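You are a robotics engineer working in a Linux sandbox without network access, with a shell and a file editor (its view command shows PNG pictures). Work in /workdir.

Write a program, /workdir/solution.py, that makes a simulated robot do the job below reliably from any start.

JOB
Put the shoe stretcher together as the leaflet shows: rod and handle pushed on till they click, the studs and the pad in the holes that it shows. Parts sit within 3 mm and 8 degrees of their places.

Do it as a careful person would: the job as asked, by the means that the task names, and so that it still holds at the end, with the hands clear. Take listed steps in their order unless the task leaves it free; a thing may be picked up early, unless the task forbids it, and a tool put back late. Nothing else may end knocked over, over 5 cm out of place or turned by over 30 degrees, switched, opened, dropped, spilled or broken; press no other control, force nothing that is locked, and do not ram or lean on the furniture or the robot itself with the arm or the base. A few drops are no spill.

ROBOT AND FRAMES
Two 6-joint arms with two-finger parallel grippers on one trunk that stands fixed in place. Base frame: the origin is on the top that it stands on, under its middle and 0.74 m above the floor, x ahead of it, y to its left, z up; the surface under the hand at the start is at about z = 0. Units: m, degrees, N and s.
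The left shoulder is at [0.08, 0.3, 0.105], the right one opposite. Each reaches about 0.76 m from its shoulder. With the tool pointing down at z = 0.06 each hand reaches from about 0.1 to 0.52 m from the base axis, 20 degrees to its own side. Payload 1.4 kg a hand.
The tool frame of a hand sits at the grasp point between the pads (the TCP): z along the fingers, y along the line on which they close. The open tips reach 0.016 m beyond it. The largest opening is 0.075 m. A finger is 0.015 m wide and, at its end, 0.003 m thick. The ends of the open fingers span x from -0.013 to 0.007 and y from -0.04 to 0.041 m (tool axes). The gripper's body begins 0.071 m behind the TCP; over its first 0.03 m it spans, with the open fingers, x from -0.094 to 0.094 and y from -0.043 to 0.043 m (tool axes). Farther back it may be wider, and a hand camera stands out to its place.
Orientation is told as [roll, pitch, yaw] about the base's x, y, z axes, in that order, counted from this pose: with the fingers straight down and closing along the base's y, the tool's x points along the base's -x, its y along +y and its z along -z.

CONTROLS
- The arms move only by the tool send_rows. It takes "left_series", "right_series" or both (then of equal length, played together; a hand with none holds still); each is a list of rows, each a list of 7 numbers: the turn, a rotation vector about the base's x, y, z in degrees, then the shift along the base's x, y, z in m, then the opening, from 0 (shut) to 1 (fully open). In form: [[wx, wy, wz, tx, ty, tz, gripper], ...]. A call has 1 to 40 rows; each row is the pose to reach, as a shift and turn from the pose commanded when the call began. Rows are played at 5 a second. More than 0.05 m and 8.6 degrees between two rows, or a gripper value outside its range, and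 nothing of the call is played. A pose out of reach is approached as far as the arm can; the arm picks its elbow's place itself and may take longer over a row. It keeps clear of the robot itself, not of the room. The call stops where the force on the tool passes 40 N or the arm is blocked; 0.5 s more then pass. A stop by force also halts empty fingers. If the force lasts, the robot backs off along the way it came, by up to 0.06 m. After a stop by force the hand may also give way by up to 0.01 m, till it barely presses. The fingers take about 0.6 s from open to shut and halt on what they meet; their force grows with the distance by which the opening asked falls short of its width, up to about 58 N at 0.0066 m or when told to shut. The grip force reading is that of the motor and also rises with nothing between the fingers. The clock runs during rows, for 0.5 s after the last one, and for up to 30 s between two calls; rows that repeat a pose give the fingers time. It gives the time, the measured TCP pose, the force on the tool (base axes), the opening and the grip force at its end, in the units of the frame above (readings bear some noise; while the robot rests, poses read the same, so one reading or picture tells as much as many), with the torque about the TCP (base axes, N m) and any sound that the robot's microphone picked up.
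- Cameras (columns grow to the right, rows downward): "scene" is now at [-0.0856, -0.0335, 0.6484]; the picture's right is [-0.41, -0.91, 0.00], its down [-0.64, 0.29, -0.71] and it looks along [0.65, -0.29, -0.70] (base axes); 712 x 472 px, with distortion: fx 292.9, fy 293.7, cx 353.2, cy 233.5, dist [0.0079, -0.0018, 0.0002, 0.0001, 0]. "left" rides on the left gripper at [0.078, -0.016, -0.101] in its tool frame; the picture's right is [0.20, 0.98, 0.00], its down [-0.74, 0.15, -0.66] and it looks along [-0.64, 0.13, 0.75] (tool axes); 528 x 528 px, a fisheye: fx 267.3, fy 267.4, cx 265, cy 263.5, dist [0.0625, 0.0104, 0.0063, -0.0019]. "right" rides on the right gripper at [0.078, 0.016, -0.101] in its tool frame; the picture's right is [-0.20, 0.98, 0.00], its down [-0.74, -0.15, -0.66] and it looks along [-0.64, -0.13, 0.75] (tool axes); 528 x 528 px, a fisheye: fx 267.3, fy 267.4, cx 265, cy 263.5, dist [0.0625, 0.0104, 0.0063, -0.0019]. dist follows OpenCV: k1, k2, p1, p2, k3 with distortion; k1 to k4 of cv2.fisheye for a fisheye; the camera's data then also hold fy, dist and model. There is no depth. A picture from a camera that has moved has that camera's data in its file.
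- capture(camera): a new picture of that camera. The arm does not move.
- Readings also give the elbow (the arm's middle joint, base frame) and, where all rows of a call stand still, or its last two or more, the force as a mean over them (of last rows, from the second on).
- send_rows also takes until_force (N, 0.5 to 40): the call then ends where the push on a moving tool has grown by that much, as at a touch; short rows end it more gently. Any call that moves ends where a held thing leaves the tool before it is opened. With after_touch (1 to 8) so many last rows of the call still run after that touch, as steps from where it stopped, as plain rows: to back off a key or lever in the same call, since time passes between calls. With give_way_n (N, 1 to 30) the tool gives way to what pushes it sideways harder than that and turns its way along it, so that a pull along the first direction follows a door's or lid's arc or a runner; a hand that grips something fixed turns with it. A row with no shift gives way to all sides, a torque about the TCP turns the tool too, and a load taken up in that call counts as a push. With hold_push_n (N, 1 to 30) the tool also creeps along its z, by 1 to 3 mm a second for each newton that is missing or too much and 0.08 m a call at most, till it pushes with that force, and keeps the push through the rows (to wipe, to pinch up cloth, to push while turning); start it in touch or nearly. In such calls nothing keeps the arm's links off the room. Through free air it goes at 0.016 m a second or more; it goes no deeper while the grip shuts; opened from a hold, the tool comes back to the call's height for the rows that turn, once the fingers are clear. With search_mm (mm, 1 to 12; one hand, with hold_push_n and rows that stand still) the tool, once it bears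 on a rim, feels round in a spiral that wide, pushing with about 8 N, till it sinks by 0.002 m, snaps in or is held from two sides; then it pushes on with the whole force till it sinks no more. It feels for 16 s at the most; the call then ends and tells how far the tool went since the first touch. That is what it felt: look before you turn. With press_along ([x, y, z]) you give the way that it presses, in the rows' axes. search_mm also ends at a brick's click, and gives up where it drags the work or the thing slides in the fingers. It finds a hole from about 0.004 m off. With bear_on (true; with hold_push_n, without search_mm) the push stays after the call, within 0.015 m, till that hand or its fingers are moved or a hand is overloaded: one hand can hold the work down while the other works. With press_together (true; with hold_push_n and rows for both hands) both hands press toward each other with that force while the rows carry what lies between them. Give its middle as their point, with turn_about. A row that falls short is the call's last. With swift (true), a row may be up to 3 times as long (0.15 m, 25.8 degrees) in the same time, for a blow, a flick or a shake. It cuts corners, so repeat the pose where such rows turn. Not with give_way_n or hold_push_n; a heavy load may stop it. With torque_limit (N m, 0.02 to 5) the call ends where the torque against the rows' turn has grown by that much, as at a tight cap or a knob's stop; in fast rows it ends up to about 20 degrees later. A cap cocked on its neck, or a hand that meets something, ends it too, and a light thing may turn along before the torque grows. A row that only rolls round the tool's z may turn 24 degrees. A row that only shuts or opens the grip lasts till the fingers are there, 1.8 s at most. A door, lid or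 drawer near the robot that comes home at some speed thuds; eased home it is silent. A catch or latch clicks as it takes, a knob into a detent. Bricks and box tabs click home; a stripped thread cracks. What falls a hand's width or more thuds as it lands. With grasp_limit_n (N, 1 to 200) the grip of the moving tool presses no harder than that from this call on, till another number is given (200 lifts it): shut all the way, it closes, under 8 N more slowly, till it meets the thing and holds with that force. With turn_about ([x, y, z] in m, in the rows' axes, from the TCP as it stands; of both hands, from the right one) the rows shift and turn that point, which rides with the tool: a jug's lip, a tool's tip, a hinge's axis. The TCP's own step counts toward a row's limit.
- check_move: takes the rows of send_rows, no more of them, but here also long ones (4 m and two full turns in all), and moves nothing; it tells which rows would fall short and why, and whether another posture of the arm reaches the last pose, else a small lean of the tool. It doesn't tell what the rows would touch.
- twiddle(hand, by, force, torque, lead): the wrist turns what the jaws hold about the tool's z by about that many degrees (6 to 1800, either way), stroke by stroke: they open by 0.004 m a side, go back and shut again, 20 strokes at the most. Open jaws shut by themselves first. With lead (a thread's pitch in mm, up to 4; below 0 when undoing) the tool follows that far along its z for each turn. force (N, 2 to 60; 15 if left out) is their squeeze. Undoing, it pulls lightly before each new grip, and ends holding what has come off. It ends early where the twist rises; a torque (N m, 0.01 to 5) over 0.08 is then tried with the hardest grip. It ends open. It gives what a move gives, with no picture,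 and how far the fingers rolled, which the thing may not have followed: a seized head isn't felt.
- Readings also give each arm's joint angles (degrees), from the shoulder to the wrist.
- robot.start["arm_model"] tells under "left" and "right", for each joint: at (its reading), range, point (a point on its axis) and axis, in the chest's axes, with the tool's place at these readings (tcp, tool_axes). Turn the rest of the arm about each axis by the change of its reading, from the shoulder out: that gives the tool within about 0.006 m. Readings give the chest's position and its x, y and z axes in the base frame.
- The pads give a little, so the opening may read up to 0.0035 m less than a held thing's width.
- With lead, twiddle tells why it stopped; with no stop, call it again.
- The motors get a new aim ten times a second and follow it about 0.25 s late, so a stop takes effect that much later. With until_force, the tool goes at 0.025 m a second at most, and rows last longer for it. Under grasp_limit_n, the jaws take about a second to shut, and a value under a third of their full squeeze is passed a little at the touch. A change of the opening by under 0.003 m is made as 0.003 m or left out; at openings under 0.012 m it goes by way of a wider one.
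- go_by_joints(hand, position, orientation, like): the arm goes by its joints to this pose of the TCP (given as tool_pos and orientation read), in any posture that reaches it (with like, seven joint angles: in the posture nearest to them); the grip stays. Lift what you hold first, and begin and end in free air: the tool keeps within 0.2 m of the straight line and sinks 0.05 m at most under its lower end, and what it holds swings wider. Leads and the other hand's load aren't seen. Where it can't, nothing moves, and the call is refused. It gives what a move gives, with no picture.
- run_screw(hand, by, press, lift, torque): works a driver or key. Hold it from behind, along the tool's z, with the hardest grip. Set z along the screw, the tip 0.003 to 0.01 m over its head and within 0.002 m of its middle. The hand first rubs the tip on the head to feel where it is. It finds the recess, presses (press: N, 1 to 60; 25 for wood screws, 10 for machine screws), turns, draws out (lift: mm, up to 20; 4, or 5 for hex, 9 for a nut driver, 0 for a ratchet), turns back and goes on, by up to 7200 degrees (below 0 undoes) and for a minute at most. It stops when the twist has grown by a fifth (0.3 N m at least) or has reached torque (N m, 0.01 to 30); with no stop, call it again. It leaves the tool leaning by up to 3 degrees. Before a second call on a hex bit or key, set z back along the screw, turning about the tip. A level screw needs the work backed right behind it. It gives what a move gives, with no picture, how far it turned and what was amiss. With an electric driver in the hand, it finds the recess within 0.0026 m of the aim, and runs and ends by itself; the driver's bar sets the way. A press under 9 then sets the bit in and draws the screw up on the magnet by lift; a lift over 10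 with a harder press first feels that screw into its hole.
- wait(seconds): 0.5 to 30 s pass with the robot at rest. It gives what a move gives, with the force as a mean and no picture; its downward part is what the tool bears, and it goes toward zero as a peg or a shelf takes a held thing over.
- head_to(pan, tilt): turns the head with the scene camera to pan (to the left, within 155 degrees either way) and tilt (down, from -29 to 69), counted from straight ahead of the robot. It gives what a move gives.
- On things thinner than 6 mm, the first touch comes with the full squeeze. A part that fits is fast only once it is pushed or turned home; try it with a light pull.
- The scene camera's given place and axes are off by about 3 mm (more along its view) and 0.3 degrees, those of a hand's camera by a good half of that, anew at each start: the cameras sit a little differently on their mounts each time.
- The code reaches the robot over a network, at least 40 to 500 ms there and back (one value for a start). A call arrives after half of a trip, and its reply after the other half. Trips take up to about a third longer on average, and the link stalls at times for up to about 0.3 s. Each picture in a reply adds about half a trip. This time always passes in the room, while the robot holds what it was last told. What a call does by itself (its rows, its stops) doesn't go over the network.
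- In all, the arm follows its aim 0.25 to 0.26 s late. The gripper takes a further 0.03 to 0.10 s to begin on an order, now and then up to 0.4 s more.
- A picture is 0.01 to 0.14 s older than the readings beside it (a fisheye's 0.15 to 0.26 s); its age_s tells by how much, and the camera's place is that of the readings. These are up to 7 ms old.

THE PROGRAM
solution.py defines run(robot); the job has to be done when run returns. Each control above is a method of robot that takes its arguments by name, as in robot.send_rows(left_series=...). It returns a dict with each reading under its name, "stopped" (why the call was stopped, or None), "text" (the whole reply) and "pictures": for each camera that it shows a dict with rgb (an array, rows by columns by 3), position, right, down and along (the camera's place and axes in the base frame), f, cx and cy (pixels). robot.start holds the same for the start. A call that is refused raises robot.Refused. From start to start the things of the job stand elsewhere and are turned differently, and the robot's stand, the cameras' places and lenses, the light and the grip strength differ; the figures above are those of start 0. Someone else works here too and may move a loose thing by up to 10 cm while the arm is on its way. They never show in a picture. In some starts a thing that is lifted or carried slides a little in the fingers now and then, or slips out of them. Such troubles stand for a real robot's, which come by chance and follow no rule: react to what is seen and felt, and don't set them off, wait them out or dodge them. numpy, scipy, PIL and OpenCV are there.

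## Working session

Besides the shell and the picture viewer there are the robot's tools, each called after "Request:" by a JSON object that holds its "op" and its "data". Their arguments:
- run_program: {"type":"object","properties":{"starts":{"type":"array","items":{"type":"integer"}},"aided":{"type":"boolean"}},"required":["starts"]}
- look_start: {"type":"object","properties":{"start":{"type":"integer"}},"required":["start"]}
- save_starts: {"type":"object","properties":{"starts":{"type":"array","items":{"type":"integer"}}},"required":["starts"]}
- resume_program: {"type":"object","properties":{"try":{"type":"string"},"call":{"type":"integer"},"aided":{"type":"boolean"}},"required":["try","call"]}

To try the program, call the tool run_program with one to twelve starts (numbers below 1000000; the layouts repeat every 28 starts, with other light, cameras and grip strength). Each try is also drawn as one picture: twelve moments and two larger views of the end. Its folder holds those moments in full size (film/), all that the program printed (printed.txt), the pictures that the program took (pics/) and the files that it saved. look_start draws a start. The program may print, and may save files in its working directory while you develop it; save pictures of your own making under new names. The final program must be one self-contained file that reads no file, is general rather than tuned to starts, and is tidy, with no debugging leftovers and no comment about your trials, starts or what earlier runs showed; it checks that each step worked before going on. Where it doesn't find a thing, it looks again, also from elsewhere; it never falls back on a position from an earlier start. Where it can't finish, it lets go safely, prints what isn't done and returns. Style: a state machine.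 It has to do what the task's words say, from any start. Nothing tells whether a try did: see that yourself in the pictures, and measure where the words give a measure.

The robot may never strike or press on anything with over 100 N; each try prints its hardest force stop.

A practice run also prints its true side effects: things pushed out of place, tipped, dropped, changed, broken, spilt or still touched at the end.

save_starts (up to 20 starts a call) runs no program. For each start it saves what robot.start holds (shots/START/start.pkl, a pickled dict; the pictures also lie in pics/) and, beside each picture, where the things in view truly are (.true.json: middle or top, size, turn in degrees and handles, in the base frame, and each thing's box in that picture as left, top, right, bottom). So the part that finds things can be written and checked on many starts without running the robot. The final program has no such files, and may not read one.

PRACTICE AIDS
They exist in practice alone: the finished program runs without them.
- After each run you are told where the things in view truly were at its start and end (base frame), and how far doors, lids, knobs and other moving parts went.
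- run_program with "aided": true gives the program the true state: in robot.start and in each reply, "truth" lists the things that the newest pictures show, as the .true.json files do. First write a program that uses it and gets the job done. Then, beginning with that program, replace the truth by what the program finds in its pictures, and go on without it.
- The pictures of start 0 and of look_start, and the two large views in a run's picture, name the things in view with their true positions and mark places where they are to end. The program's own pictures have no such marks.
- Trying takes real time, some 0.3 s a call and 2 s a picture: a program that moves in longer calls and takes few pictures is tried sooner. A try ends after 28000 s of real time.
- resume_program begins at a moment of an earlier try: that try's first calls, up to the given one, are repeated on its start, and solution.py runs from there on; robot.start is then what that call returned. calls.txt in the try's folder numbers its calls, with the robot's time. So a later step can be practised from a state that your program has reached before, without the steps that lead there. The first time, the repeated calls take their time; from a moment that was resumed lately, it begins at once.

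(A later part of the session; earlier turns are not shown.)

```bash
cd /workdir && ls -la . src dev && wc -l src/* && cat src/a_geometry.py src/b_shapes.py
```

```text
.:
total 116
drwxr-xr-x 10 agent agent  4096 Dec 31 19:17 .
drwxr-xr-x 22 root  root   4096 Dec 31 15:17 ..
drwxr-xr-x  2 agent agent  4096 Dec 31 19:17 dev
drwxr-xr-x  2 agent agent  4096 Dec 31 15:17 pics
drwxr-xr-x 19 agent agent  4096 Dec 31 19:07 runs
drwxr-xr-x 30 agent agent  4096 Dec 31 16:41 shots
-rw-r--r--  1 agent agent 75236 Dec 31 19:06 solution.py
drwxr-xr-x  2 agent agent  4096 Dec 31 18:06 src
drwxr-xr-x  2 agent agent  4096 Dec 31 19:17 src_v1
drwxr-xr-x  3 agent agent  4096 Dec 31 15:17 start0
drwxr-xr-x  2 agent agent  4096 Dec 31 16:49 v

dev:
total 240
drwxr-xr-x  2 agent agent 4096 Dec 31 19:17 .
drwxr-xr-x 10 agent agent 4096 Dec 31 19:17 ..
-rw-r--r--  1 agent agent   65 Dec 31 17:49 F.json
-rw-r--r--  1 agent agent   65 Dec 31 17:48 F_new.json
-rw-r--r--  1 agent agent  911 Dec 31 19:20 G.json
-rw-r--r--  1 agent agent  917 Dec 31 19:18 G_new.json
-rw-r--r--  1 agent agent 4417 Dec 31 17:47 ba.py
-rw-r--r--  1 agent agent 4550 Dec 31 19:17 ba2.py
-rw-r--r--  1 agent agent 2545 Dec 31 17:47 baf.py
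-rw-r--r--  1 agent agent  368 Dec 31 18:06 build.py
-rw-r--r--  1 agent agent 1893 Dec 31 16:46 common.py
-rw-r--r--  1 agent agent 1923 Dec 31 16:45 e1.py
-rw-r--r--  1 agent agent 1511 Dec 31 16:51 e2.py
-rw-r--r--  1 agent agent 1694 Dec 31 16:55 e3.py
-rw-r--r--  1 agent agent  644 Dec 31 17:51 e4.py
-rw-r--r--  1 agent agent  695 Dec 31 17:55 e5.py
-rw-r--r--  1 agent agent 4521 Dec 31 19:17 hooks.py
-rw-r--r--  1 agent agent 2173 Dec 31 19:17 load.py
-rw-r--r--  1 agent agent  483 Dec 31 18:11 m.py
-rw-r--r--  1 agent agent  682 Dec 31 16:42 t1.py
-rw-r--r--  1 agent agent 1769 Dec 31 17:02 t10.py
-rw-r--r--  1 agent agent  901 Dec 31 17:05 t11.py
-rw-r--r--  1 agent agent  313 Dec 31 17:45 t12.py
-rw-r--r--  1 agent agent  350 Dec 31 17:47 t13.py
-rw-r--r--  1 agent agent  623 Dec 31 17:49 t14.py
-rw-r--r--  1 agent agent 1345 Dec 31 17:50 t15.py
-rw-r--r--  1 agent agent 1005 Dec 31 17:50 t16.py
-rw-r--r--  1 agent agent  641 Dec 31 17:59 t17.py
-rw-r--r--  1 agent agent  179 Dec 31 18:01 t18.py
-rw-r--r--  1 agent agent 1500 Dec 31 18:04 t19.py
-rw-r--r--  1 agent agent  610 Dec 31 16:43 t2.py
-rw-r--r--  1 agent agent  339 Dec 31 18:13 t20.py
-rw-r--r--  1 agent agent  208 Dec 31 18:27 t21.py
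-rw-r--r--  1 agent agent  594 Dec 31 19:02 t22.py
-rw-r--r--  1 agent agent 1197 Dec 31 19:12 t23.py
-rw-r--r--  1 agent agent 1042 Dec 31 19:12 t24.py
-rw-r--r--  1 agent agent  658 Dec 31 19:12 t25.py
-rw-r--r--  1 agent agent  779 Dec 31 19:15 t26.py
-rw-r--r--  1 agent agent  736 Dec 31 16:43 t3.py
-rw-r--r--  1 agent agent  813 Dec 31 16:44 t4.py
-rw-r--r--  1 agent agent  508 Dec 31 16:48 t5.py
-rw-r--r--  1 agent agent  914 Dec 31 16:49 t6.py
-rw-r--r--  1 agent agent 2629 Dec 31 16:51 t7.py
-rw-r--r--  1 agent agent  927 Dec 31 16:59 t8.py
-rw-r--r--  1 agent agent 1597 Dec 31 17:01 t9.py
-rw-r--r--  1 agent agent 4504 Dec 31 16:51 vis0.py
-rw-r--r--  1 agent agent  923 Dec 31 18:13 x1.py
-rw-r--r--  1 agent agent 1182 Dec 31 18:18 x2.py
-rw-r--r--  1 agent agent  543 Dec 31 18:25 x3.py
-rw-r--r--  1 agent agent 1012 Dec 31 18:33 x4.py
-rw-r--r--  1 agent agent  711 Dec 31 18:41 x5.py
-rw-r--r--  1 agent agent  920 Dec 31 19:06 x6.py
-rw-r--r--  1 agent agent 4530 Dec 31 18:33 xl.py
-rw-r--r--  1 agent agent 5576 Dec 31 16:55 xlib.py

src:
total 92
drwxr-xr-x  2 agent agent  4096 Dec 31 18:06 .
drwxr-xr-x 10 agent agent  4096 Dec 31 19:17 ..
-rw-r--r--  1 agent agent  7127 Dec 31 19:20 a_geometry.py
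-rw-r--r--  1 agent agent  6732 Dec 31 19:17 b2_parts.py
-rw-r--r--  1 agent agent  4263 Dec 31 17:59 b_shapes.py
-rw-r--r--  1 agent agent  4382 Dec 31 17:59 c2_search.py
-rw-r--r--  1 agent agent 23590 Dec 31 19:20 c_vision.py
-rw-r--r--  1 agent agent 10262 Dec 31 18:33 d_motion.py
-rw-r--r--  1 agent agent  6481 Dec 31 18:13 e_plan.py
-rw-r--r--  1 agent agent  4738 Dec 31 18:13 f_job.py
  192 src/a_geometry.py
  108 src/b2_parts.py
   75 src/b_shapes.py
   73 src/c2_search.py
  459 src/c_vision.py
  203 src/d_motion.py
  140 src/e_plan.py
   97 src/f_job.py
 1347 total
import enum
import itertools
import math

import cv2
import numpy as np
from scipy.spatial import ConvexHull
from scipy.spatial.transform import Rotation

# ---------------------------------------------------------------- geometry
# Metres and radians; a pose is a 4 x 4 matrix.

MM = 0.001
DEG = math.pi / 180
EX, EY, EZ = np.eye(3)


def skew(v):
    return np.array([[0, -v[2], v[1]], [v[2], 0, -v[0]], [-v[1], v[0], 0]])


def unit(v):
    return v / np.maximum(np.linalg.norm(v, axis=-1, keepdims=True), 1e-12)


def turn(vector):
    """The pose that turns by a rotation vector."""
    result = np.eye(4)
    result[:3, :3] = cv2.Rodrigues(np.asarray(vector, float))[0]
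    return result


def shift(*vector):
    """The pose that shifts by x, y, z or by one vector."""
    result = np.eye(4)
    result[:3, 3] = np.ravel(vector)
    return result


def frame(x_axis, z_axis, origin):
    result = shift(origin)
    z_axis = unit(np.asarray(z_axis, float))
    y_axis = unit(np.cross(z_axis, x_axis))
    result[:3, :3] = np.column_stack([np.cross(y_axis, z_axis), y_axis, z_axis])
    return result


def righted(pose, up=EZ):
    """The pose rolled about its x axis till its z axis is nearest to `up`."""
    return frame(pose[:3, 0], np.cross(pose[:3, 0], np.cross(up + 1e-6 * pose[:3, 2], pose[:3, 0])), pose[:3, 3])


def inverse(pose):
    result = np.eye(4)
    result[:3, :3] = pose[:3, :3].T
    result[:3, 3] = -pose[:3, 3] @ pose[:3, :3]
    return result


def carry(pose, points):
    return np.asarray(points) @ pose[:3, :3].T + pose[:3, 3]


def turn_between(start, end):
    """The rotation vector, in the outer axes, from one pose to another."""
    return Rotation.from_matrix(end[:3, :3] @ start[:3, :3].T).as_rotvec()


def nudged(pose, step):
    """The pose turned about its origin and shifted, both in the outer axes."""
    result = turn(step[:3]) @ pose
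    result[:3, 3] = pose[:3, 3] + step[3:]
    return result


def twist_matrix(axes, origin):
    """Maps a step along `axes` (turn about `origin`, shift) to a twist in the base frame."""
    result = np.zeros((6, 6))
    result[:3, :3] = result[3:, 3:] = axes
    result[3:, :3] = skew(origin) @ axes
    return result


def step_between(start, end):
    """The step that `nudged` takes from one pose to another."""
    return np.concatenate([turn_between(start, end), end[:3, 3] - start[:3, 3]])


def spread(degrees, millimetres):
    """The uncertainty of a pose: turns about and shifts along three axes."""
    return np.concatenate([np.broadcast_to(degrees, 3) * DEG, np.broadcast_to(millimetres, 3) * MM])


def heading(vector):
    return math.atan2(vector[1], vector[0])


def angle_between(a, b):
    return math.acos(np.clip(unit(a) @ unit(b), -1, 1))


# ---------------------------------------------------------------- arm kinematics

SIDES = ("left", "right")
SHOULDER = {"left": np.array([0.06, 0.3, 0.105]), "right": np.array([0.06, -0.3, 0.105])}
SHOULDER_OUT, UPPER_ARM, FOREARM, WRIST = 0.02, 0.264, 0.25224, 0.074
ELBOW_STRAIGHT = 13.76 * DEG
TOOL_OFFSET = np.array([0.044, 0, 0.1663])
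JOINT_LOW = np.array([-148, -88, 14, -88, -88, -118]) * DEG
JOINT_HIGH = np.array([148, 118, 175, 88, 88, 118]) * DEG
STIFFNESS = np.array([80.0, 80, 80, 10, 10, 10])  # N m per radian that a joint lies off its aim
FINGERS_DOWN = np.diag([-1.0, 1, -1, 1])
MAX_OPENING = 0.075


class Chain:
    """An arm at given joint angles: a point on each joint's axis, the axes and the tool's pose."""

    def __init__(self, side, q):
        out = np.array([math.cos(q[0]), math.sin(q[0]), 0])
        across = np.array([-out[1], out[0], 0])

        def slope(angle):
            return out * math.sin(angle) + EZ * math.cos(angle)

        pitch = q[1] + q[2] + q[3]
        shoulder = SHOULDER[side] + SHOULDER_OUT * out
        elbow = shoulder + UPPER_ARM * slope(q[1])
        wrist = elbow + FOREARM * slope(q[1] + q[2] - ELBOW_STRAIGHT)
        centre = wrist + WRIST * slope(pitch)
        swing = slope(pitch + math.pi / 2)
        z_axis = slope(pitch) * math.cos(q[4]) - across * math.sin(q[4])
        y_axis = across * math.cos(q[4]) + slope(pitch) * math.sin(q[4])
        cos, sin = math.cos(q[5]), math.sin(q[5])
        self.tool = np.eye(4)
        self.tool[:3, :3] = np.array([swing * cos + y_axis * sin, y_axis * cos - swing * sin, z_axis]).T
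        self.tool[:3, 3] = centre + self.tool[:3, :3] @ TOOL_OFFSET
        self.points = np.array([SHOULDER[side], shoulder, elbow, wrist, centre, centre])
        self.axes = np.array([EZ, across, across, across, swing, z_axis])

    def twists(self):
        return np.vstack([self.axes.T, np.cross(self.points, self.axes).T])

    def torques(self, force, point):
        """The joint torques that exert `force` at `point`."""
        return np.cross(self.axes, point - self.points) @ force

    def weight_torques(self):
        """The torques that the arm's own weight puts on its joints."""
        masses = ((1.5, self.points[1:3].mean(0), 2), (1.0, self.points[2:4].mean(0), 3),
                  (0.9, self.points[4], 4), (0.8, carry(self.tool, [-0.035, 0, -0.1]), 6))
        return sum(self.torques(-9.81 * kg * EZ, at) * (np.arange(6) < n) for kg, at, n in masses)


def solve_joints(side, tools):
    """The joint angles for one tool pose or many, whatever their limits; NaN beyond the arm's length."""
    axes = tools[..., :3, :3]
    x, y, z = np.moveaxis(tools[..., :3, 3] - axes @ TOOL_OFFSET - SHOULDER[side], -1, 0)
    q0 = np.arctan2(y, x)
    cos, sin = np.cos(q0)[..., None], np.sin(q0)[..., None]
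    outward, across = cos * axes[..., 0, :] + sin * axes[..., 1, :], cos * axes[..., 1, :] - sin * axes[..., 0, :]
    pitch = (np.arctan2(outward[..., 2], axes[..., 2, 2]) + 0.5) % (2 * math.pi) - 0.5
    out, up = np.hypot(x, y) - SHOULDER_OUT - WRIST * np.sin(pitch), z - WRIST * np.cos(pitch)
    bend = (out * out + up * up - UPPER_ARM ** 2 - FOREARM ** 2) / (2 * UPPER_ARM * FOREARM)
    bend = np.arccos(np.where(np.abs(bend) <= 1, bend, np.nan))
    q1 = np.arctan2(out, up) - np.arctan2(FOREARM * np.sin(bend), UPPER_ARM + FOREARM * np.cos(bend))
    q2 = bend + ELBOW_STRAIGHT
    return np.stack([q0, q1, q2, pitch - q1 - q2, np.arcsin(np.clip(-across[..., 2], -1, 1)),
                     np.arctan2(across[..., 0], across[..., 1])], axis=-1)


def joint_room(q):
    """How far each joint is from its nearer limit (below 0: beyond it, or out of reach)."""
    return np.nan_to_num(np.minimum(q - JOINT_LOW, JOINT_HIGH - q), nan=-math.pi)


def read_tool(reply, side):
    pose = shift(reply[side + "_tool_pos"])
    pose[:3, :3] = Rotation.from_euler("xyz", reply[side + "_orientation"], degrees=True).as_matrix()
    return pose @ FINGERS_DOWN


def read_joints(reply, side):
    """The joint angles; the tool's pose gives them more finely, except with a stretched elbow."""
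    q = np.delete(np.array(reply[side + "_joint angles"], float), 2) * DEG
    q[4] -= math.pi / 2
    if side == "left":
        q[[0, 4, 5]] *= -1
    fine = solve_joints(side, read_tool(reply, side))
    return fine if np.abs(fine - q).max() < 1.0 * DEG else q


# ---------------------------------------------------------------- shapes

class Solid:
    """A convex piece of a thing, given by its corners in millimetres.

    colour: what its outline is matched to (None: it only hides and blocks). roughness: how far the
    model may be off. margin: by how much it is widened where it hides other things. upright: it is
    the bright band on a mirroring rod, which stays on top however the rod is rolled.
    """

    def __init__(self, corners, colour=None, roughness=0.1, margin=0.5, opaque=True, samples=70, blur=0.3,
                 upright=False):
        hull = ConvexHull(np.asarray(corners, float) * MM)
        self.corners = hull.points[hull.vertices]
        self.colour, self.opaque, self.samples, self.blur = colour, opaque, samples, blur
        self.roughness, self.margin, self.upright = roughness * MM, margin * MM, upright
        self.centre = (self.corners.min(0) + self.corners.max(0)) / 2
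        self.radius = np.linalg.norm(self.corners - self.centre, axis=1).max()
        _, first, plane_of = np.unique(np.round(hull.equations, 6) + 0.0, axis=0, return_index=True, return_inverse=True)
        self.planes, plane_of = hull.equations[first], plane_of.ravel()
        self.thickness = max(np.ptp(self.corners, axis=0).min(), np.sort(np.ptp(self.corners, axis=0))[1] / 2)
        edges = [(*np.delete(hull.simplices[i], k), plane_of[i], plane_of[j])
                 for i, row in enumerate(hull.neighbors) for k, j in enumerate(row) if plane_of[i] < plane_of[j]]
        edges = np.array(edges)
        self.edge_ends, self.edge_planes = hull.points[edges[:, :2]], edges[:, 2:]
        gap = np.clip(self.radius / 8, 2.5 * MM, 20 * MM)
        along = np.vstack([np.linspace(a, b, 2 + int(np.linalg.norm(b - a) / gap)) for a, b in self.edge_ends])
        along = along[np.argsort(-np.linalg.norm(along - self.centre, axis=1))]
        self.probes = along[np.unique(np.round(along / gap), axis=0, return_index=True)[1]]

    def clearance(self, points):
        """A lower bound on the points' distances from the solid (below 0: inside)."""
        return (points @ self.planes[:, :3].T + self.planes[:, 3]).max(-1)

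    def span(self, eye, rays, margin):
        """The distances at which rays enter and leave the solid."""
        height = self.planes[:, :3] @ eye + self.planes[:, 3] - margin
        closing = rays @ self.planes[:, :3].T
        distance = -height / np.where(np.abs(closing) < 1e-12, 1e-12, closing)
        entering = closing <= -1e-12
        return np.where(entering, distance, -np.inf).max(1), np.where(entering, np.inf, distance).min(1)

    def outline(self, eye, spacing):
        """Points on the outline as seen from `eye`, `spacing` radians apart, and their outward normals."""
        facing = self.planes[:, :3] @ eye + self.planes[:, 3] > 0
        ends = self.edge_ends[facing[self.edge_planes[:, 0]] != facing[self.edge_planes[:, 1]]] - eye
        if len(ends) == 0:
            return np.zeros((0, 3)), np.zeros((0, 3))
        normals = np.cross(ends[:, 0], ends[:, 1])
        angles = np.arctan2(np.linalg.norm(normals, axis=1), np.einsum("ij,ij->i", ends[:, 0], ends[:, 1]))
        normals = unit(normals) * -np.sign(normals @ (self.centre - eye))[:, None]
        passed = np.cumsum(angles)
        marks = np.arange(spacing / 2, passed[-1], spacing)
        edge = np.searchsorted(passed, marks)
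        left = passed[edge] - marks
        weights = np.column_stack([np.sin(left), np.sin(angles[edge] - left)]) / np.linalg.norm(ends[edge], axis=2)
        weights /= weights.sum(1, keepdims=True)
        return eye + np.einsum("ij,ijk->ik", weights, ends[edge]), normals[edge]


def box(xs, ys, zs):
    return np.array(list(itertools.product(xs, ys, zs)), float)


def lathe(profile, sides=32):
    """Corners of a body turned about x, from (x, radius) pairs."""
    angles = np.arange(sides) * 2 * math.pi / sides
    return np.array([[x, radius * math.cos(a), radius * math.sin(a)] for x, radius in profile for a in angles])


def disc(centre, normal, radius, colour, **options):
    corners = lathe([(0, radius), (0.02, radius)], 20)
    return Solid(carry(frame(normal, np.cross(normal, EY), centre), corners), colour, opaque=False, **options)
```

```bash
cd /workdir && cat src/b2_parts.py && cat dev/G.json dev/F.json
```

```text
# Each part's frame has its origin on the side that goes on first and x along the way it comes off.
# The board's frame lies on the mat, x along the board toward the stretcher's handle, y toward the leaflet.

MAT_HEIGHT = 0.009
G = dict(
    toe_x=[-152, -149, -142, -130, -112, -90, -66, -35, -1],
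    toe_w=[2.6, 11.4, 19.8, 28, 35, 38.8, 39, 32, 25.8],
    toe_h=[8.4, 15.4, 20.8, 25, 27.5, 30, 34.5, 41, 44], toe_n=[3.4, 3.9],
    hx=[-116, -91, -66, -39], hy=[17.], hz=[2.5, 5.5, 9.7, 15.5], hr=[2.5], bush=[8.9, 4.], axis=[24.],
    heel_x=[0.5, 20, 34, 44, 51, 54], heel_w=[26, 26, 26, 23, 17, 8], heel_z=[46, 46, 39, 3, 1.5], heel_ring=[9, 4, 0, 54.5],
    rod=[143, 4, 20, 26, 8], band=[2.4, 3.2, 0.5], spacer=[40, 12], handle=[33.5, 9, 26.5, 6, 27], hbore=[4.2], sbore=[4.5],
    stud=[8, 7, 7, 10, 3.1, 11.4], pad=[14, 7.5, 11, 10.3, 5, 11.8], rack=[7.5, 285, 60], mat=[292, 157],
)
import os, json
if os.path.exists("/workdir/dev/G.json"):
    G.update(json.load(open("/workdir/dev/G.json")))

POSTS = [(-260.5, -30, 9), (-212.5, -30, 9), (-164.5, -30, 9), (-235.5, 30, 9)]
CRADLES = [(-47, -9.3, 4, 12.5, 24), (42, -9.3, 4, 12.5, 24), (125, -9.2, 4, 16, 19), (146, -9.2, 4, 16, 19), (229, 15, 4, 13, 20), (244, 15, 4, 13, 17)]


def make_shapes(G):
    AXIS = G["axis"][0]
    a = np.linspace(0, math.pi, 17)
    toe = [[[x, w * np.sign(math.cos(t)) * abs(math.cos(t)) ** e, h * abs(math.sin(t)) ** e - AXIS] for t in a]
           for x, w, h in zip(G["toe_x"], G["toe_w"], G["toe_h"]) for e in [2 / np.interp(x, [-152, 0], G["toe_n"])]]
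    holes = [(x, s * G["hy"][0], z) for x, z in zip(G["hx"][:3], G["hz"][:3]) for s in (1, -1)] + [(G["hx"][3], 0, G["hz"][3])]
    h0, hs, top, foot, hf = G["heel_z"]
    heel = [[27.25 + (x - 27.25) * (1 - inset / 27), s * y * (1 - inset / 26), z - AXIS]
            for x, y in zip(G["heel_x"], G["heel_w"]) for s in (1, -1)
            for z, inset in ((0, foot), (hf, 0), (hs, 0), (h0, top))]
    L, rr, c0, c1, cr = G["rod"]
    hl, hr, bx, br, bl = G["handle"]
    bw, bt, bb = G["band"]
    band = [[x, bw * math.sin(t), (bt - bb) / 2 + (bt + bb) / 2 * math.cos(t)] for x in (0, L) for t in np.arange(16) * math.pi / 8]

    def button(g, colour):
        r0, h0, r1, h1, r2, h2 = g
        return [Solid(lathe([(0, r0), (h0, r0), (h1, r1), (h2, r2)]), colour), Solid(lathe([(-13, 2.3), (0, 2.3)], 12))]
    rz, ru, rv = G["rack"]
    mu, mv = G["mat"]
    return {
        "board": [Solid(box((-mu, mu), (-mv, mv), (-0.02, 0)), "mat", opaque=False, samples=200, blur=0.15),
                  Solid(box((-300, 300), (-165, 165), (-9, -0.1)), margin=0)],
        "rack": [Solid(box((-ru, ru), (-rv, rv), (rz - 0.02, rz)), "wood", opaque=False, samples=120),
                 Solid(box((0.2 - ru, ru - 0.2), (0.2 - rv, rv - 0.2), (0, rz - 0.2)), "wood", roughness=0, margin=0, samples=0)]
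                + [Solid(carry(frame(EZ, EX, (x, y, 0)), lathe([(7, r), (23.3, r)], 12)), margin=0) for x, y, r in POSTS]
                + [Solid(box((x - dx, x + dx), (y + s * dy, y + s * (dy - 7)), (7, z)), margin=0.5) for x, y, dx, dy, z in CRADLES for s in (1, -1)],
        "leaflet": [Solid(np.vstack([box((-210, 210), (-96.5, -93), (0,)), box((-210, 210), (56, 59.5), (265,))]), "white", roughness=1.5, margin=3),
                    Solid(np.vstack([box((-210, 210), (-93, 96.5), (0,)), box((-210, 210), (59.5,), (265,))]) * [0.99, 1, 0.99], "white", samples=0)],
        "toe": [Solid(np.vstack(toe[:6]), "beech", roughness=0.4, samples=70, blur=0.4), Solid(np.vstack(toe[5:]), "beech", roughness=0.4, samples=70, blur=0.4),
                Solid(lathe([(x, G["bush"][0]) for x in G["bush"][1:]]), "brass", opaque=False, roughness=0.2)]
               + [disc(np.array(h), (-0.15, h[1] * 0.005, 1), G["hr"][0], "hole", blur=1.0) for h in holes],
        "heel": [Solid(heel, "beech", roughness=0.3, samples=120)]
                + [Solid(lathe([(x, G["heel_ring"][0]) for x in G["heel_ring"][i:i + 2]]), "brass", opaque=False) for i in (1, 3)],
        "rod": [Solid(band, "steel", roughness=0.3, samples=120, blur=1.0, upright=True), Solid(lathe([(c0, cr), (c1, cr)]), "brass"),
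                Solid(lathe([(0, rr), (L, rr)], 12))],
        "spacer": [Solid(lathe([(0, G["spacer"][1]), (G["spacer"][0], G["spacer"][1])]), "black")],
        "handle": [Solid(lathe([(0, hr), (hl, hr)]), "red"),
                   Solid(carry(frame(EY, EZ, (bx, 0, 0)), lathe([(-bl, br - 1), (1 - bl, br), (bl - 1, br), (bl, br - 1)], 20)), "red")],
        "stud1": button(G["stud"], "white"), "stud2": button(G["stud"], "white"), "stud3": button(G["stud"], "white"),
        "pad": button(G["pad"], "blue"),
    }


SHAPES = make_shapes(G)
HOLES = [(x, s * G["hy"][0], z) for x, z in zip(G["hx"][:3], G["hz"][:3]) for s in (1, -1)] + [(G["hx"][3], 0, G["hz"][3])]

F = dict(f=[6, -2, 3, 16, 7, -24, 7, 0, 0])
if os.path.exists("/workdir/dev/F.json"):
    F.update(json.load(open("/workdir/dev/F.json")))


def make_fingers(F):
    x0, x1, t0, z0, x2, x3, t1, y0, y1 = F["f"]
    tip = np.vstack([box((x0, x1), (y0, t0), (z0,)), box((x2, x3), (y1, t1), (-14,))])
    root = np.vstack([box((x2 + 0.1, x3 - 0.1), (y1 - 0.1, t1 + 0.1), (-13,)), box((7, -62), (0, 26), (-50,)), box((7, -88), (0, 26), (-72,))])
    return {sign: [Solid(tip * [1, sign, 1], "finger", margin=1.0), Solid(root * [1, sign, 1], "finger", margin=2, samples=0)] for sign in (1, -1)}


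FINGERS = make_fingers(F)
PALM = Solid(box((7, -90), (-46, 46), (-61, -95)), margin=2)
NECK = Solid(carry(frame(EZ, EX, (-44, 0, 0)), lathe([(-200, 31), (-90, 31)], 12)), margin=2)
CAMERA_BLOCK = Solid(box((-18, 18), (-18, 18), (-26, 3)), margin=5)
LIMBS = [Solid(lathe([(-40, radius), (length / MM + 40, radius)], 8), margin=10)
         for length, radius in ((0.105, 50), (UPPER_ARM, 50), (FOREARM, 45), (WRIST, 45))]
HAND_CAMERA = {side: frame((0.203 * s, 0.979, 0), (-0.643, 0.133 * s, 0.754), (0.078, -0.016 * s, -0.101))
               for side, s in (("left", 1), ("right", -1))}


FIXTURES = [Solid(box((-1000, 1500), (-1500, 1500), (-50, 0))), Solid(lathe([(0, 60), (700, 60)], 12)[:, ::-1], margin=10)]


def part_solids(name, pose):
    return [(solid, righted(pose) if solid.upright else pose) for solid in SHAPES[name]]


def hand_solids(side, opening):
    """The gripper's solids with their poses in the tool's frame."""
    result = [(solid, shift(0, sign * opening / 2, 0)) for sign in (1, -1) for solid in FINGERS[sign]]
    return result + [(PALM, np.eye(4)), (NECK, np.eye(4)), (CAMERA_BLOCK, HAND_CAMERA[side])]


def arm_solids(chain):
    points = [chain.points[0] * [1, 1, 0], *chain.points[1:5]]
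    return [(solid, frame(unit(b - a), chain.axes[1], a)) for solid, a, b in zip(LIMBS, points, points[1:])]


{"toe_x": [-151.99, -149.0, -142.0, -130.0, -112.0, -90.0, -66.0, -35.0, -2.0], "toe_w": [2.85, 12.18, 20.11, 28.07, 35.0, 38.61, 38.68, 32.22, 25.6], "toe_h": [10.44, 15.96, 20.96, 25.23, 28.35, 31.14, 34.5, 40.91, 44.15], "toe_n": [3.76, 3.97], "hx": [-117.05, -92.06, -67.07, -40.06], "hy": [16.97], "hz": [2.23, 5.64, 9.41, 14.98], "hr": [2.55], "bush": [8.5, -2.0, 0.0], "axis": [24.0], "heel_x": [0.7, 2.0, 30.0, 38.0, 44.0, 49.0, 52.0, 53.8], "heel_w": [24.87, 25.66, 26.15, 25.17, 22.81, 19.13, 14.36, 7.32], "heel_z": [46.0, 43.0, 3.23, 1.0, 3.35], "heel_ring": [9.07, 0.0, 0.5, 53.9, 54.3], "rod": [143, 4, 20.55, 26.5, 7.78], "band": [3.8, 4.0, 1.8], "spacer": [39.5, 11.8], "handle": [32.6, 8.86, 25.75, 5.71, 26.29], "hbore": [4.2], "sbore": [4.5], "stud": [7.96, 6.08, 6.94, 9.11, 2.93, 10.74], "pad": [13.72, 7.29, 10.83, 10.17, 5.0, 11.8], "rack": [7.31, 285.01, 59.98], "mat": [292.02, 156.76]}{"f": [6.23, -5.69, 2.75, 15.35, 6.3, -31.69, 8.02, -0.02, 0.79]}
```

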